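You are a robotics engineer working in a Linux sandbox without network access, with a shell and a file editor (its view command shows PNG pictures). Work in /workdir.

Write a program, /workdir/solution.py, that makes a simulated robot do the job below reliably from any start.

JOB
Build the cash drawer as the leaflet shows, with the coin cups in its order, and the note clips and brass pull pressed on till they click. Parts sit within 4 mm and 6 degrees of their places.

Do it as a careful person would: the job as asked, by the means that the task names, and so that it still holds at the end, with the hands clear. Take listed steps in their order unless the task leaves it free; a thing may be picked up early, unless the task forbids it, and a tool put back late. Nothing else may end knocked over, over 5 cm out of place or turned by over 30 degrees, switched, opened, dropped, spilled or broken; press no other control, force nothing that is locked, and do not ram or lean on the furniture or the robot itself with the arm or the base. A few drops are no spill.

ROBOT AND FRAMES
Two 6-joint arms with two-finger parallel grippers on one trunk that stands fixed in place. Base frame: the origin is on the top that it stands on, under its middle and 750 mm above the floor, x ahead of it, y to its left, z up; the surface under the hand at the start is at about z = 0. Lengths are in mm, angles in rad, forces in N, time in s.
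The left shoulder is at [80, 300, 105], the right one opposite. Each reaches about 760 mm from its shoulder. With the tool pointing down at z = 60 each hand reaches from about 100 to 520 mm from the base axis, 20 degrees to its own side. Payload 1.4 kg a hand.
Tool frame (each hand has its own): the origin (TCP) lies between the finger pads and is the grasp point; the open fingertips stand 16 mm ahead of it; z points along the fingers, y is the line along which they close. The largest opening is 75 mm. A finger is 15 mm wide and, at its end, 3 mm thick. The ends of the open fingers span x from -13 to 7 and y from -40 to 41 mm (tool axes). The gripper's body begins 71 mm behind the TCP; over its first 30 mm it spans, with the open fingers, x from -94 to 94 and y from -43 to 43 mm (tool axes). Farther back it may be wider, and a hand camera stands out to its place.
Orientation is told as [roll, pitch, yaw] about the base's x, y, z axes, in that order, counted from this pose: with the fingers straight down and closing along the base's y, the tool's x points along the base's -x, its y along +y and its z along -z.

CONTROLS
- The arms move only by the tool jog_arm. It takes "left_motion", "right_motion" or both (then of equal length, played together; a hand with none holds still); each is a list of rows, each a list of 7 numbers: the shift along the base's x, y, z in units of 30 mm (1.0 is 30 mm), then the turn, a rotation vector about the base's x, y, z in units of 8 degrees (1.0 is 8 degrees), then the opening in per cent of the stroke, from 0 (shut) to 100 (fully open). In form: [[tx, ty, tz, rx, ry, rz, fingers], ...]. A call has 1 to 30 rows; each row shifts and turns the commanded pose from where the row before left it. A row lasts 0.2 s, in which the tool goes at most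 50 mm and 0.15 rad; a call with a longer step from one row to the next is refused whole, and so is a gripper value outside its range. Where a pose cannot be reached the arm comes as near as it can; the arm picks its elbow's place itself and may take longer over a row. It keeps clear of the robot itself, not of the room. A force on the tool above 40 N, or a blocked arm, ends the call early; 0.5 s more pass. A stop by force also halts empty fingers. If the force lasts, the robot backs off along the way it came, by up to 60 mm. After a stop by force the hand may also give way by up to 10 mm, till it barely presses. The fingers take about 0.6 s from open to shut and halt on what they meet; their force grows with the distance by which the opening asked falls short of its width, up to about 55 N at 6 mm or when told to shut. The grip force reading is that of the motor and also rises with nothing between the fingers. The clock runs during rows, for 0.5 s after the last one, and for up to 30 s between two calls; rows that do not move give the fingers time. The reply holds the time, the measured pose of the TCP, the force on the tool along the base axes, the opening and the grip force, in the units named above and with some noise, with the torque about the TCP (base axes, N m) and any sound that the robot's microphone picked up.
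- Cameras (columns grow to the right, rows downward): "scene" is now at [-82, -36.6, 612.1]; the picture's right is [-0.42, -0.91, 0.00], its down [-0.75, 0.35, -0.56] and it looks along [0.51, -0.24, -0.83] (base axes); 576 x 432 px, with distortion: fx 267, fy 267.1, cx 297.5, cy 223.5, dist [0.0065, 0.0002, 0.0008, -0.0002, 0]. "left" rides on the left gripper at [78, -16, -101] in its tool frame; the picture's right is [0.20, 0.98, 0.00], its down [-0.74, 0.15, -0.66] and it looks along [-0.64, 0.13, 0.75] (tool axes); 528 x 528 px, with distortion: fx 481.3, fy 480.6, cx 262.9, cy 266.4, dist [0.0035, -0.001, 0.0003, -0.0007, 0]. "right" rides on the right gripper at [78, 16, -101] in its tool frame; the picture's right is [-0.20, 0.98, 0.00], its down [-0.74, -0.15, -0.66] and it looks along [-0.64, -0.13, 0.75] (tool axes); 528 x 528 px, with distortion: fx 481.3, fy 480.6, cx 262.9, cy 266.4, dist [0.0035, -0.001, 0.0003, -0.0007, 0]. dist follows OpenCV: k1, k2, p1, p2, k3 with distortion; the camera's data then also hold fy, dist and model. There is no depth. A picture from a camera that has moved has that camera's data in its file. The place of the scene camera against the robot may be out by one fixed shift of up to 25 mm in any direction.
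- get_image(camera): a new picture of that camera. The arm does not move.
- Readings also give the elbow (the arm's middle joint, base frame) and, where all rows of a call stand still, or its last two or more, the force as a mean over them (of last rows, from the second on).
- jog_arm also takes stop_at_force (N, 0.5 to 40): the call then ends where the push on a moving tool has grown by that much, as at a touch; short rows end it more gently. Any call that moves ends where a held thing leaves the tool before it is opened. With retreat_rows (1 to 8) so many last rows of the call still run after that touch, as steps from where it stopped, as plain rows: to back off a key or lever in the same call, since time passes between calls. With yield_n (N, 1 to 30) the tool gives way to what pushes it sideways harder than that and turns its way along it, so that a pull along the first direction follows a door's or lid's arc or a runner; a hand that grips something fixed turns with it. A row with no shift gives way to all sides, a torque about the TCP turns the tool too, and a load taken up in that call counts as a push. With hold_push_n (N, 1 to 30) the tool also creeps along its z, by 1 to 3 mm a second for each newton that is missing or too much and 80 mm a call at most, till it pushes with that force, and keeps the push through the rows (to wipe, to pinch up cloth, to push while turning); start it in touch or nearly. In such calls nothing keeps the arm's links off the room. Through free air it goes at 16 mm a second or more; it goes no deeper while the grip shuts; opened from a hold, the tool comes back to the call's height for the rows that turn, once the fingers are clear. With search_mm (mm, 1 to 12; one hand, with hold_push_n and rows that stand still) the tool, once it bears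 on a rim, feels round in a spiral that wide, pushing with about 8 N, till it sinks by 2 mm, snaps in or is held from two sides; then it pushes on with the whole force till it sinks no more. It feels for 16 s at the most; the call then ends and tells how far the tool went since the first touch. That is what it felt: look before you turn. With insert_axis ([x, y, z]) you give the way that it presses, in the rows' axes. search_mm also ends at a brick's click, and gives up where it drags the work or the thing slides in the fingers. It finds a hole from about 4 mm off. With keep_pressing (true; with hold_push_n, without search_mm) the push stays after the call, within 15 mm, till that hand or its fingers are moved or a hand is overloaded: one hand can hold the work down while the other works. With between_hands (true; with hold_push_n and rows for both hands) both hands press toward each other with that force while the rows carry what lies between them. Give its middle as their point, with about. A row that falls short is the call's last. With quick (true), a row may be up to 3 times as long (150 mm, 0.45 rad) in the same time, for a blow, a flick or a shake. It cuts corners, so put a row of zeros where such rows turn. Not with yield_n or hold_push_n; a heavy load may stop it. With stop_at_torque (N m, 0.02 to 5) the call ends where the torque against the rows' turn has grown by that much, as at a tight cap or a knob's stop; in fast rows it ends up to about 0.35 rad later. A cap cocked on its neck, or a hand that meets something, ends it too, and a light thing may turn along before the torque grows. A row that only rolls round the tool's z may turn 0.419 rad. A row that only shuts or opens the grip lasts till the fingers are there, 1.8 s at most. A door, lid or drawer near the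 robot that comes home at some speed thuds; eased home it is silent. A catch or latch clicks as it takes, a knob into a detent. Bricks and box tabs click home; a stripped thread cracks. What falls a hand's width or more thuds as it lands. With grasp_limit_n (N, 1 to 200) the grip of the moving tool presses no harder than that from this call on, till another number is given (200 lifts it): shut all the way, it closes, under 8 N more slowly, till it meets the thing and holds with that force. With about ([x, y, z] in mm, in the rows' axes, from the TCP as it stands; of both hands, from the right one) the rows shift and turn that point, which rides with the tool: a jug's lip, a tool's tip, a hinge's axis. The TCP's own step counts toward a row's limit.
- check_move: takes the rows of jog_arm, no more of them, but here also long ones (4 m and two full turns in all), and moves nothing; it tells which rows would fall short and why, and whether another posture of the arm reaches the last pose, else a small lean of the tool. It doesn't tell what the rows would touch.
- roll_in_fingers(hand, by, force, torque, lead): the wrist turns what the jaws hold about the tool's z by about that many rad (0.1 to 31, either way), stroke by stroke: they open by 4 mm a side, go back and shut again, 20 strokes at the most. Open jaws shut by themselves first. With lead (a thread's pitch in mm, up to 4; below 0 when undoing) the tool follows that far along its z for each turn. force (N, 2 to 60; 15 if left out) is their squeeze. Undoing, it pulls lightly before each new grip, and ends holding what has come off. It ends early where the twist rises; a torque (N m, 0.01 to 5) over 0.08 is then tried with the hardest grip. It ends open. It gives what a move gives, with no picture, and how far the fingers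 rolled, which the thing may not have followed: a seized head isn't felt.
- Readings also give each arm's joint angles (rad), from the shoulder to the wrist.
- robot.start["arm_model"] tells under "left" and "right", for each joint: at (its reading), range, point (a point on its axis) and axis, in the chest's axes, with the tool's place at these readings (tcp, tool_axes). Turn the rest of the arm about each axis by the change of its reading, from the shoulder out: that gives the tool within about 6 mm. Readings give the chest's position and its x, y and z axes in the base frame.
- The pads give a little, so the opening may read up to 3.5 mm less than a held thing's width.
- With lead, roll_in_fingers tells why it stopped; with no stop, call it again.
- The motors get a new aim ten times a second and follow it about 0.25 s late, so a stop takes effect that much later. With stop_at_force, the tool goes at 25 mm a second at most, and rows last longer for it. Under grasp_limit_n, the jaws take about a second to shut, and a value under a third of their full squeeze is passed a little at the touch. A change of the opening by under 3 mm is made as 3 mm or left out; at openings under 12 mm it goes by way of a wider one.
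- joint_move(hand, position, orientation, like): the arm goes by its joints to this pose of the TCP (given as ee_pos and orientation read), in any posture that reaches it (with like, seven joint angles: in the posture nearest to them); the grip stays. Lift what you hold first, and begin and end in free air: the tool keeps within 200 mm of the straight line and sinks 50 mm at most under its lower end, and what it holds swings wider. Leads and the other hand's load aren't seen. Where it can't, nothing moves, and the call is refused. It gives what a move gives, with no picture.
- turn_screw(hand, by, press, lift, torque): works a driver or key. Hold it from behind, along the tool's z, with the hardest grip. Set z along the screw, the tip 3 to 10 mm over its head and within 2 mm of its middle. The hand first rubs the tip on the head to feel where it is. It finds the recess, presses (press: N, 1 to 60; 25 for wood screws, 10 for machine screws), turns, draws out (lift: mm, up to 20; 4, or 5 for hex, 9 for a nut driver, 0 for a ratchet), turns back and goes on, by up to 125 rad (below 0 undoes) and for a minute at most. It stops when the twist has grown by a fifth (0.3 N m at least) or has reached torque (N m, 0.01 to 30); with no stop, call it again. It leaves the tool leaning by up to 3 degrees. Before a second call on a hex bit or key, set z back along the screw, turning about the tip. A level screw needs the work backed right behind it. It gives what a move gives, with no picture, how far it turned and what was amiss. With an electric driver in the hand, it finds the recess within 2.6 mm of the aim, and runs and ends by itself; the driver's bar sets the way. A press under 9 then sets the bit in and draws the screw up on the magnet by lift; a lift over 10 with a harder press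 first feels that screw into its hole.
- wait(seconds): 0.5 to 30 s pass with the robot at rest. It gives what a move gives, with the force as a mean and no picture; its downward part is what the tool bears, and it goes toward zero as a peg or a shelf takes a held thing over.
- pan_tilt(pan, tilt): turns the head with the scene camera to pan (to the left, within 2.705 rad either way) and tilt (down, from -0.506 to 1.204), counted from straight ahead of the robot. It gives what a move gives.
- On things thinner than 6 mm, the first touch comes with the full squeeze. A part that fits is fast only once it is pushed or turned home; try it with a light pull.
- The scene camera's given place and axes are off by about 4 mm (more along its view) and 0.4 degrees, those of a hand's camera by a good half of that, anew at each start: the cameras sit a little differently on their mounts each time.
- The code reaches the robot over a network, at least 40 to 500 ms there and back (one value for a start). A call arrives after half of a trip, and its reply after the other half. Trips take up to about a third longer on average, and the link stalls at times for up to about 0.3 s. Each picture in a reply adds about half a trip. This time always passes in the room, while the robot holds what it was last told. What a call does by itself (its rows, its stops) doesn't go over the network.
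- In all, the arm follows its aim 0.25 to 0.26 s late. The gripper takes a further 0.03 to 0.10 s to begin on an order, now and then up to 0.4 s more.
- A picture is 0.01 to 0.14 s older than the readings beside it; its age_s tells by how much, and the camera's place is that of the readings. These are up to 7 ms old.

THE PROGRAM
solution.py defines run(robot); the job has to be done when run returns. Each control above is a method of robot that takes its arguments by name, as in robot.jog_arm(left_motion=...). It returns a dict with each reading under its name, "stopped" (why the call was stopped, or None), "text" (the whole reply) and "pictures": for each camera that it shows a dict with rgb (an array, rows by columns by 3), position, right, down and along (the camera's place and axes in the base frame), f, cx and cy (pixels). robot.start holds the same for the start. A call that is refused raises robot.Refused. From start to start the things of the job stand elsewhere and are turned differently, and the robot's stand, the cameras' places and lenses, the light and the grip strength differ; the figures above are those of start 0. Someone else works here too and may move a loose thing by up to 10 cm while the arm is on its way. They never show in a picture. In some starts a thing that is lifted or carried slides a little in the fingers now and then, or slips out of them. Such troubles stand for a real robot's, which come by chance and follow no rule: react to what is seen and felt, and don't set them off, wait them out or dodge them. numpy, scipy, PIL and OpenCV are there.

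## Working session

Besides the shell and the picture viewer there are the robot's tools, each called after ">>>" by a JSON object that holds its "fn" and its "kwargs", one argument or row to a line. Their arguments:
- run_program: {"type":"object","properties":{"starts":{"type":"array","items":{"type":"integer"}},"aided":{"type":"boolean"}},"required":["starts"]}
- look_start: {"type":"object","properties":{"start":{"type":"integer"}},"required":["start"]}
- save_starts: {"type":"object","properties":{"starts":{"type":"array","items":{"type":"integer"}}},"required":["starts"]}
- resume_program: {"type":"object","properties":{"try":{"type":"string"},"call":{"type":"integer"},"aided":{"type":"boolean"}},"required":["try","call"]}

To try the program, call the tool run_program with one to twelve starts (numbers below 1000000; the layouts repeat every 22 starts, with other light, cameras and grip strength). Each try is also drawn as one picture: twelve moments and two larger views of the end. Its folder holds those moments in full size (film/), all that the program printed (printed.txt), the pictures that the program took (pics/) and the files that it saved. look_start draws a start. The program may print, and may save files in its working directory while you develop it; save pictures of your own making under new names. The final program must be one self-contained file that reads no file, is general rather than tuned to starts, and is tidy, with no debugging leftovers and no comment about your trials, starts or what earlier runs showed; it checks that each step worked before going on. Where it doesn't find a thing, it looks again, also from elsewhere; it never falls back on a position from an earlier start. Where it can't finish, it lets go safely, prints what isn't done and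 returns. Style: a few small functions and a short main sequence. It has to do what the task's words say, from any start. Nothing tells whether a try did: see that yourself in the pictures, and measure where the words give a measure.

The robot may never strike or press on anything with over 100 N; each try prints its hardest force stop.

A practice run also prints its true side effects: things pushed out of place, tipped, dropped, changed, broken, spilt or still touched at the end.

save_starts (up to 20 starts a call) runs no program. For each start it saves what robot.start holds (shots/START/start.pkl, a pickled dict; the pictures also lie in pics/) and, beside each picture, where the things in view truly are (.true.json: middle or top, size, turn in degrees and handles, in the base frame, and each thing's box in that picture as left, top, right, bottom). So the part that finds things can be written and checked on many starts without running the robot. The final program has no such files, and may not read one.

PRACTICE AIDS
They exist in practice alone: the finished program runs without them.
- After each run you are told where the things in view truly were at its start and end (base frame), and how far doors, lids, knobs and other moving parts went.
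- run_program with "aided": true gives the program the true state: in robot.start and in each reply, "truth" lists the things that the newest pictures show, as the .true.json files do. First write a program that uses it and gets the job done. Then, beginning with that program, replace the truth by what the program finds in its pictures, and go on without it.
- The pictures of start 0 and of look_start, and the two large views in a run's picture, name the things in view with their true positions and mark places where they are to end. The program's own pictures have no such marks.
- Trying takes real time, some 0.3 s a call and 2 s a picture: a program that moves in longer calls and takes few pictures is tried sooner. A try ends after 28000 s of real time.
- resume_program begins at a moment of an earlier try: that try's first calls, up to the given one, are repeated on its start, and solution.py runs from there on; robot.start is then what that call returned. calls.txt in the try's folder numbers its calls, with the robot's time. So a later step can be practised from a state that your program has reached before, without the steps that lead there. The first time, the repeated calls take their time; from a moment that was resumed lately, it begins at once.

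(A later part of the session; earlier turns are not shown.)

```bash
cd /workdir && cat src/h_handling.py; cat lg.sh sub.py
```

```text
# ---------------------------------------------------------------- handling

PECKS = sorted(itertools.product(range(-2, 3), repeat=2), key=lambda step: np.hypot(*step))[:21]


def hold(arm, part, grasp):
    """Makes the part ride in the hand, square between the pads."""
    error = to_twist(inv(arm.pose) @ part.pose @ grasp.pose) * [1, 0, 1, 0, 1, 0]
    local = from_twist(error) @ inv(grasp.pose)
    part.put(local, spread([1.5, 0.3, 1.5, 0.7, 1.5, 0.5], inv(local)), arm)
    arm.load, part.sure, part.clicked = part, False, False


def come_over(world, arm, part, tool):
    """Brings the hand to just short of a pose on the part, and makes sure that the part is still there."""
    world.travel(arm, arm.solve(part.pose @ tool @ pose(z=-55), lever=60)[0])
    for _ in range(3):
        before = part.pose @ tool
        if not sees(world, world.snap(arm), part):
            raise Trouble('it is not where it was')
        if norm(to_twist(inv(before) @ part.pose @ tool) * [1, 1, 1, 60, 60, 60]) < 6:
            break
        arm.line(part.pose @ tool @ pose(z=-50))
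    arm.line(part.pose @ tool @ pose(z=-30), 10, free=True)
    if not sees(world, world.snap(arm), part):
        raise Trouble('it is not where it was')


def grab(world, arm, part, grasp, skew=SKEWS[0]):
    """Shuts a hand on the part. The grasp stays on the part's list of failed ones till the caller strikes it off."""
    tool = grasp.pose @ skew
    come_over(world, arm, part, tool)
    part.failed.append((arm, grasp))
    arm.open(grasp.width + PLAY_ROOM)
    arm.settle(part.pose @ tool @ pose(z=-28), 2.5)
    arm.line(part.pose @ tool, 10, free=True)
    arm.settle(part.pose @ tool)
    if norm((inv(part.pose @ tool) @ arm.pose)[:3, 3]) > 5:
        raise Trouble('the hand does not get to it')
    arm.open(grasp.shut)
    arm.grasp = grasp
    if not arm.grips():
        raise Trouble(f'the fingers shut to {arm.width} mm')
    hold(arm, part, grasp)


def pick(world, part, leg):
    """Takes the part and lifts it, right out of the drawer if it is in there."""
    off = astray(world, part).mean(0)
    grab(world, leg.arm, part, leg.grasp, leg.skew)
    leg.arm.line(pose(z=max(28, (part.kind.entry + 10 - off[2]) * (norm(off[:2]) < 10))) @ leg.arm.pose, 10, free=True)
    look_at_load(world, leg.arm)
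    part.failed.pop()


def pass_over(world, giver, options):
    """Hands the load to the other arm, in the first of some grasps that it can reach."""
    part = giver.load
    for grasp in options:
        angles = meeting(world, giver, grasp)
        if angles is not None:
            world.travel(giver, angles)
            grab(world, giver.other, part, grasp)
            release(giver)
            look_at_load(world, giver.other)
            return part.failed.pop()
    raise Trouble('the hands cannot meet')


def release(arm, force=0):
    """Opens the hand, while it bears down with a force, and backs it away."""
    arm.push(force)
    arm.load = None
    arm.open(arm.width + PLAY_ROOM)
    arm.line(arm.pose @ pose(z=-60), 12, free=True)
    arm.open(75)


def look_at_load(world, arm):
    """Measures how the held part lies in the fingers, where it may have slid."""
    part, view = arm.load, world.snap(arm)
    world.orient(view)
    for slack in 1, 3, 7:
        part.doubt(spread([1.5 * slack, 0, 1.5 * slack, 0.3, 1.5 * slack, 0.3], inv(part.local)))
        share, weight = fit(view, [part], 0.5)[part]
        if share >= 0.5 and weight > 8:
            return
    raise Trouble('it does not show in the hand')


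def set_down(world, arm, place):
    part = arm.load
    world.travel(arm, arm.solve(pose(z=25) @ place @ inv(part.local), lever=60)[0])
    look_at_load(world, arm)
    arm.line(pose(z=-7) @ place @ inv(part.local), 5)
    error = to_twist(part.pose @ inv(place) @ pose(*place[:2, 3]))
    part.lay(pose(*error[:2], yaw=np.degrees(error[5])) @ pose(*-place[:2, 3]) @ place, [3, 3, 0.3, 0.3, 0.3, 3])
    release(arm)
    part.sure, part.failed = sees(world, world.snap(arm), part), []


def aim(world, part, x, y, z):
    """The tool pose that holds the part so far off its place."""
    return world.case.pose @ pose(x, y, z) @ part.goal @ inv(part.local)


def astray(world, part):
    """How far the part's corners are off their places, along the case's axes."""
    return apply(inv(world.case.pose) @ part.pose, part.shape.corners) - apply(part.goal, part.shape.corners)


def blocked_height(world, arm):
    """How high the held part has come to rest. Where that is a known stop, the touch corrects what was seen."""
    part = arm.load
    arm.push()
    look_at_load(world, arm)
    T = inv(world.case.pose) @ part.pose
    height = T[2, 3] - part.goal[2, 3]
    stop = min(part.kind.stops, key=lambda stop: abs(stop - height))
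    if abs(stop - height) < 4:
        world.kalman.observe((part.jacobian() - adjoint(inv(T)) @ world.case.jacobian())[2], stop - height, 0.5)
    return astray(world, part)[:, 2].max()


def peck(world, arm):
    """Lowers the held part to its seat; where it is blocked, lifts it a little and tries the spots around.

    A board that catches at one end swings in the fingers. It is then moved away from that end, and
    once it has swung far it is left to slide down by itself. Returns the height reached, None if it stays out.
    """
    part = arm.load
    spot = centre = np.zeros(2)
    lowest, tries = part.kind.entry + 4, 0
    while tries < len(PECKS):
        before, drift = part.local, np.clip(astray(world, part)[:, :2].mean(0) - spot, -1.5, 1.5)
        arm.line(aim(world, part, *spot - 0.6 * drift, lowest - 11 - min(tries, 5)), 3)
        if part in world.boards:
            look_at_load(world, arm)
        heights = astray(world, part)[:, 2]
        if heights.max() < lowest - 2.5 and turn_between(before, part.local) < 2:
            centre, lowest, tries = spot, heights.max(), 0
            continue
        lowest = blocked_height(world, arm)
        if lowest < 5:
            return lowest
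        if part in world.boards and turn_between(before, part.local) > 2:
            end = part.goal[:2, :3] @ part.shape.corners[heights.argmax()]
            centre = np.clip(centre - 0.8 * end / norm(end), -1.6, 1.6)
        spot, tries = centre + 1.1 * np.array(PECKS[tries]), tries + 1
        arm.line(aim(world, part, *spot, lowest + 5), 4)
        arm.settle(aim(world, part, *spot, lowest + 5), tries=2)
        if turn_between(inv(arm.grasp.pose), part.local) > 16:
            if lowest > part.kind.entry - 10 or part not in world.boards:
                raise Trouble('it has swung too far in the fingers')
            return lowest


def press(arm):
    """Presses down ever harder, till something clicks."""
    with suppress(Stopped):
        for force in range(8, 41, 4):
            if not arm.clicked:
                arm.push(force)


def line_up(world, arm):
    """Holds the part just over its way in."""
    part = arm.load
    for height in 20, 8:
        arm.line(aim(world, part, 0, 0, part.kind.entry + height), 4, free=True)
        look_at_load(world, arm)
    arm.settle(aim(world, part, 0, 0, part.kind.entry + 7), 1.0)


def fit_in(world, arm):
    """Works the held part into its place in the case, lets go and looks at it."""
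    part, arm.clicked = arm.load, False
    world.travel(arm, arm.solve(aim(world, part, 0, 0, part.kind.entry + 28), lever=60)[0])
    for _ in range(2):
        line_up(world, arm)
        height = peck(world, arm)
        if height is not None:
            break
    else:
        raise Trouble('it does not go in')
    if part.kind.clicks:
        press(arm)
    world.case.doubt(spread([0.6, 0.6, 0, 0, 0, 0.2]))
    part.put(part.goal, spread([1, 1, max(1.5, height / 2), 0.5, 0.5, 0.5]), world.case)
    release(arm, 9 * part.kind.clicks)
    part.clicked = arm.clicked
    part.sure = sees(world, world.snap(arm), part) and is_seated(world, part)


def is_seated(world, part):
    """Whether the part is seen at its place; heights are seen less well than the rest."""
    return norm(astray(world, part) * [1, 1, 0.7]).max() < 4 + 2 * part.clicked


def put_away(world, arm):
    """Lifts what a hand holds clear of the drawer and sets it down on the table."""
    part = arm.load
    arm.line(pose(z=np.clip(80 - apply(part.pose, part.shape.corners)[:, 2].min(), 0, 75)) @ arm.pose, 6)
    places, held = free_places(world, part, 60), skewed(arm.grasp, inv(part.local @ arm.grasp.pose))
    costs = [tool_costs(world, part, place, [held])[world.arms.index(arm), 0] for place in places]
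    if min(costs, default=np.inf) == np.inf:
        raise Trouble('there is no room to put it down')
    set_down(world, arm, places[np.argmin(costs)])


def recover(world, part):
    """Frees the hands after a mishap, an empty one first."""
    for arm in sorted(world.arms, key=lambda arm: arm.load is not None):
        if arm.load:
            with suppress(Trouble):
                arm.push()
                put_away(world, arm)
        if arm.load:
            arm.load.lay(arm.load.pose, [10, 10, 10, 5, 5, 5])
            arm.load = None
        if not world.is_parked(arm):
            with suppress(Trouble):
                arm.push()
                arm.open(arm.width + PLAY_ROOM)
                if arm.pose[2, 3] < 100 or arm.other.load:
                    arm.line(arm.pose @ pose(z=-50), 10)
                arm.open(75)
    part.sure = False
# usage: lg.sh RUN [pattern-to-drop]
grep -v "^  fit\|^$\|^locate\|   in hand\|\] aim \|   press \|^ hold\|CHECKPOINT\|${2:-zzzz}" runs/$1/log.txt | cut -c1-${3:-150}
def sub(f,a,b):
    s=open(f).read(); assert s.count(a)>=1,(f,a); open(f,'w').write(s.replace(a,b,1))
def cut(f,a,b,new):
    s=open(f).read(); i=s.index(a); j=s.index(b,i+1) if b else len(s); open(f,'w').write(s[:i]+new+s[j:])
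```

```bash
cd /workdir && rm -f hook.py from.txt; ls runs | tail -22; tail -qn1 runs/030*/log.txt runs/029*/log.txt; grep -h "^   \[[0-9]*\] " runs/030*/log.txt | sed 's/^   \[[0-9]*\] //' | cut -c1-200 | sed 's/[0-9.]\+/N/g' | sort | uniq -c | sort -rn | head -20
```

```text
026_start6
026_start7
026_start8
027_start0
027_start3
027_start5
027_start6
028_start5
029_start3
029_start5
030_start1
030_start11
030_start14
030_start18
030_start2
030_start3
030_start6
030_start8
031_start5
032_start5
033_start18
034_start18
END t=89 calls=33 real=82 cpu=12
END t=79 calls=32 real=76 cpu=13
END t=84 calls=34 real=76 cpu=12
END t=3061 calls=1648 real=3373 cpu=484
END t=20 calls=8 real=21 cpu=4
END t=73 calls=31 real=72 cpu=12
END t=2222 calls=685 real=2231 cpu=870
END t=2926 calls=1339 real=3165 cpu=615
END t=1736 calls=971 real=2692 cpu=272
END t=1858 calls=783 real=1945 cpu=211
      7 stops so far: N, the hardest at N N
      5 left hand out of reach, approached as far as the arm can: row N (row N: joint N at its end (N is at the shoulder); short by N mm and N rad)
      2 left hand out of reach, approached as far as the arm can: row N (row N: the arm can't take that pose from this posture; short by N mm and N rad)
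      1 right hand out of reach, approached as far as the arm can: row N (row N: joint N at its end (N is at the shoulder); short by N mm and N rad)
      1 left hand out of reach, approached as far as the arm can: row N (row N: the arm would meet the robot's body; short by N mm and N rad)
      1 left hand out of reach, approached as far as the arm can: row N (row N: the arm would meet the other arm; short by N mm and N rad)
      1 left hand out of reach, approached as far as the arm can: row N (row N: joint N at its end (N is at the shoulder); short by N mm and N rad) / stops so far: N, the hardest at N N / stopped in r
      1 heard: thud
      1 heard: snap
```

```bash
cd /workdir && ls -d runs/029*; grep -n "LEG\|blocked\|press\|PLACED\|click" runs/029*/log.txt | cut -c1-140 | tail -70
```

```text
runs/029_start3
runs/029_start5
runs/029_start5/log.txt:136: PLACED [122] True False (0.6 0.5 0.1 | 0.03 0.36 -0.12) 1.3
runs/029_start5/log.txt:149:LEG cross rail  right grasp 21 tilt 0 skew 0 -> home tilt 0 0s
runs/029_start5/log.txt:173:   blocked at 2.7 (0.7 0.6 0.0 | -1.08 -0.04 0.03)
runs/029_start5/log.txt:176: PLACED [160] True False (0.3 0.5 -0.5 | -0.29 -0.02 -0.16) 1.5
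runs/029_start5/log.txt:189:LEG divider  right grasp 12 tilt 0 skew 0 -> home tilt 0 0s
runs/029_start5/log.txt:217:   blocked at 2.2 (-0.7 0.1 1.3 | 0.07 -0.53 0.19)
runs/029_start5/log.txt:220: PLACED [203] True False (-0.1 -0.1 -0.4 | 0.22 0.08 0.18) 0.6
runs/029_start5/log.txt:233:LEG divider  right grasp 12 tilt 1 skew 0 -> home tilt 0 0s
runs/029_start5/log.txt:257:   blocked at 1.9 (0.3 0.7 1.0 | 0.07 -0.52 0.06)
runs/029_start5/log.txt:260: PLACED [241] True False (-0.1 0.9 -0.6 | 0.04 0.04 0.09) 1.2
runs/029_start5/log.txt:273:LEG oak front  right grasp 28 tilt 8 skew 0 -> home tilt 8 0s
runs/029_start5/log.txt:292:   blocked at 56.8 (0.3 1.5 54.0 | 0.95 -0.82 0.24)
runs/029_start5/log.txt:303:   blocked at 3.2 (0.0 0.0 1.5 | 0.62 -0.06 0.21)
runs/029_start5/log.txt:306: PLACED [290] True False (0.3 -0.1 0.6 | -0.06 0.31 -0.00) 0.9
runs/029_start5/log.txt:322:LEG white cup  right grasp 5 tilt 8 skew 0 -> home tilt 8 0s
runs/029_start5/log.txt:347:   blocked at 3.8 (0.1 -1.1 3.2 | -1.32 -0.12 0.76)
runs/029_start5/log.txt:350: PLACED [333] True False (-1.0 -0.8 4.2 | -0.56 0.22 0.35) 4.6
runs/029_start5/log.txt:362:LEG white cup  right grasp 23 tilt 31 skew 0 -> home tilt 32 0s
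runs/029_start5/log.txt:387:   blocked at 1.8 (1.0 1.2 1.3 | 0.89 0.43 -0.22)
runs/029_start5/log.txt:390: PLACED [374] True False (-0.6 0.1 3.1 | 0.10 0.99 -0.37) 3.6
runs/029_start5/log.txt:403:LEG yellow cup  right grasp 7 tilt 1 skew 0 -> home tilt 0 0s
runs/029_start5/log.txt:429:   blocked at -0.8 (-0.4 -0.5 -1.1 | 0.25 0.52 -0.10)
runs/029_start5/log.txt:432: PLACED [416] True False (-0.0 -0.2 -1.0 | 0.52 0.03 -0.01) 1.4
runs/029_start5/log.txt:440:LEG red cup  right grasp 7 tilt 1 skew 0 -> home tilt 0 0s
runs/029_start5/log.txt:466:   blocked at -0.7 (0.7 0.1 -1.1 | 0.63 0.38 -0.39)
runs/029_start5/log.txt:469: PLACED [456] True False (0.7 0.2 -1.6 | 0.61 0.06 -0.09) 2.0
runs/029_start5/log.txt:477:LEG green cup  right grasp 6 tilt 0 skew 0 -> home tilt 0 0s
runs/029_start5/log.txt:502:   blocked at -0.7 (1.0 1.1 -1.3 | 1.40 -0.15 -0.14)
runs/029_start5/log.txt:505: PLACED [494] True False (0.8 0.4 -1.7 | 0.26 0.02 0.21) 2.0
runs/029_start5/log.txt:513:LEG blue cup  right grasp 0 tilt 24 skew 0 -> home tilt 24 0s
runs/029_start5/log.txt:539:   blocked at -0.4 (1.0 -0.2 -0.5 | 0.02 -0.16 -0.43)
runs/029_start5/log.txt:542: PLACED [534] True False (0.6 -0.2 -1.0 | -0.25 0.13 -0.02) 1.3
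runs/029_start5/log.txt:550:LEG black cup  right grasp 6 tilt 0 skew 0 -> home tilt 0 0s
runs/029_start5/log.txt:572:   blocked at 50.0 (0.2 -0.7 49.8 | -0.34 -0.14 -0.09)
runs/029_start5/log.txt:583:   blocked at -1.3 (0.7 0.7 -1.5 | -0.50 -0.21 -0.08)
runs/029_start5/log.txt:586: PLACED [578] True False (0.7 0.7 -2.8 | -0.10 0.35 0.00) 3.2
runs/029_start5/log.txt:594:LEG note clip  right grasp 0 tilt 41 skew 0 -> home tilt 40 1s
runs/029_start5/log.txt:615:   blocked at 0.8 (2.0 0.1 0.7 | -0.00 -0.61 0.10)
runs/029_start5/log.txt:616:   press [613] 8 (0.1 0.5 -0.1 | -0.18 -0.22 0.29) F [ 0.  -1.   7.4]
runs/029_start5/log.txt:617:   press [614] 12 (-1.2 0.3 -1.0 | -0.30 0.17 0.28) F [-1.8 -0.7  9.5]
runs/029_start5/log.txt:618:   press [615] 16 (-2.1 -0.5 -2.0 | -0.44 0.56 0.33) F [-2.1  0.2 15.4]
runs/029_start5/log.txt:619:   press [616] 20 (-3.6 -0.3 -6.1 | -0.59 1.30 0.27) F [ 0.4 -0.3 18.4]
runs/029_start5/log.txt:621:   press [617] 24 (-5.7 -0.9 -9.3 | -0.84 1.86 0.36) F [-2.  -0.6 22.5]
runs/029_start5/log.txt:624: PLACED [623] True True (0.4 0.3 -0.6 | -0.04 0.06 -0.13) 0.8
runs/029_start5/log.txt:632:LEG note clip  left grasp 35 tilt 45 skew 8 -> home tilt 45 1s
runs/029_start5/log.txt:653:   blocked at 1.3 (0.5 -1.7 1.1 | -0.94 -0.01 -0.11)
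runs/029_start5/log.txt:656: PLACED [656] True False (-0.1 -0.3 1.2 | 0.47 -0.80 -0.27) 1.5
runs/029_start5/log.txt:662:   press [667] 8 (434.3 -128.9 92.8 | 178.33 -8.15 89.86) F [-4.3 -0.5  5.3]
runs/029_start5/log.txt:663:   press [668] 12 (434.0 -130.4 91.8 | 178.60 -7.63 89.72) F [-4.1 -1.8  9.9]
runs/029_start5/log.txt:664:   press [669] 16 (433.6 -131.0 91.3 | 178.88 -7.39 89.70) F [-4.1 -0.8 14.1]
runs/029_start5/log.txt:665:   press [670] 20 (433.2 -131.1 90.9 | 179.10 -7.20 89.70) F [-3.  -0.6 19. ]
runs/029_start5/log.txt:666:   press [671] 24 (431.9 -131.7 87.9 | -179.93 -6.81 89.63) F [-1.6 -0.1 22.3]
runs/029_start5/log.txt:668:   press [672] 28 (431.4 -131.2 84.0 | -179.00 -6.76 89.53) F [-1.6  0.5 26.3]
runs/029_start5/log.txt:678:LEG note clip  left grasp 6 tilt 16 skew 0 -> (260.0 45.0 10.0 | -0.00 25.70 -43.21) 3s
runs/029_start5/log.txt:693:LEG note clip  right grasp 6 tilt 10 skew 0 -> home tilt 16 0s
runs/029_start5/log.txt:713:   blocked at 9.6 (-1.0 -0.9 9.5 | -0.22 -0.79 -0.23)
runs/029_start5/log.txt:720:   blocked at 0.3 (1.5 -0.2 0.2 | -0.19 -0.49 -0.02)
runs/029_start5/log.txt:721:   press [730] 8 (0.9 -0.1 -0.2 | -0.10 -0.14 0.01) F [-5.4 -0.8  3.8]
runs/029_start5/log.txt:722:   press [731] 12 (0.7 0.3 -0.4 | -0.13 0.27 0.01) F [-4.9 -0.4  9.5]
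runs/029_start5/log.txt:723:   press [732] 16 (0.4 0.3 -0.8 | -0.04 0.57 0.09) F [-3.6  0.  13.7]
runs/029_start5/log.txt:725:   press [733] 20 (-0.3 0.6 -1.9 | -0.00 0.86 0.05) F [-3.4 -0.5 17.6]
runs/029_start5/log.txt:730: PLACED [739] True True (0.6 -0.1 -1.1 | 0.05 0.15 -0.31) 1.3
runs/029_start5/log.txt:733:LEG brass pull  right grasp 18 tilt 16 skew 0 -> home tilt 16 1s
runs/029_start5/log.txt:753:   blocked at 17.8 (0.1 0.1 17.2 | 0.86 -1.31 -0.38)
runs/029_start5/log.txt:760:   blocked at 3.6 (-0.5 0.4 3.2 | 0.89 -0.12 -0.08)
runs/029_start5/log.txt:761:   press [773] 8 (-0.4 0.0 3.0 | 0.67 -0.08 -0.14) F [0.3 0.1 7.2]
runs/029_start5/log.txt:762:   press [774] 12 (-0.1 -0.4 2.8 | 0.66 0.09 -0.21) F [-0.3  1.  10.3]
runs/029_start5/log.txt:763:   press [775] 16 (-0.5 -0.3 2.0 | 0.54 0.31 -0.15) F [-0.1 -0.3 15.2]
runs/029_start5/log.txt:765:   press [776] 20 (-0.7 -0.7 0.0 | 0.24 0.80 -0.20) F [ 0.7  0.3 17.6]
runs/029_start5/log.txt:768: PLACED [782] True True (-1.1 0.2 1.4 | -0.02 -0.33 0.04) 1.9
```

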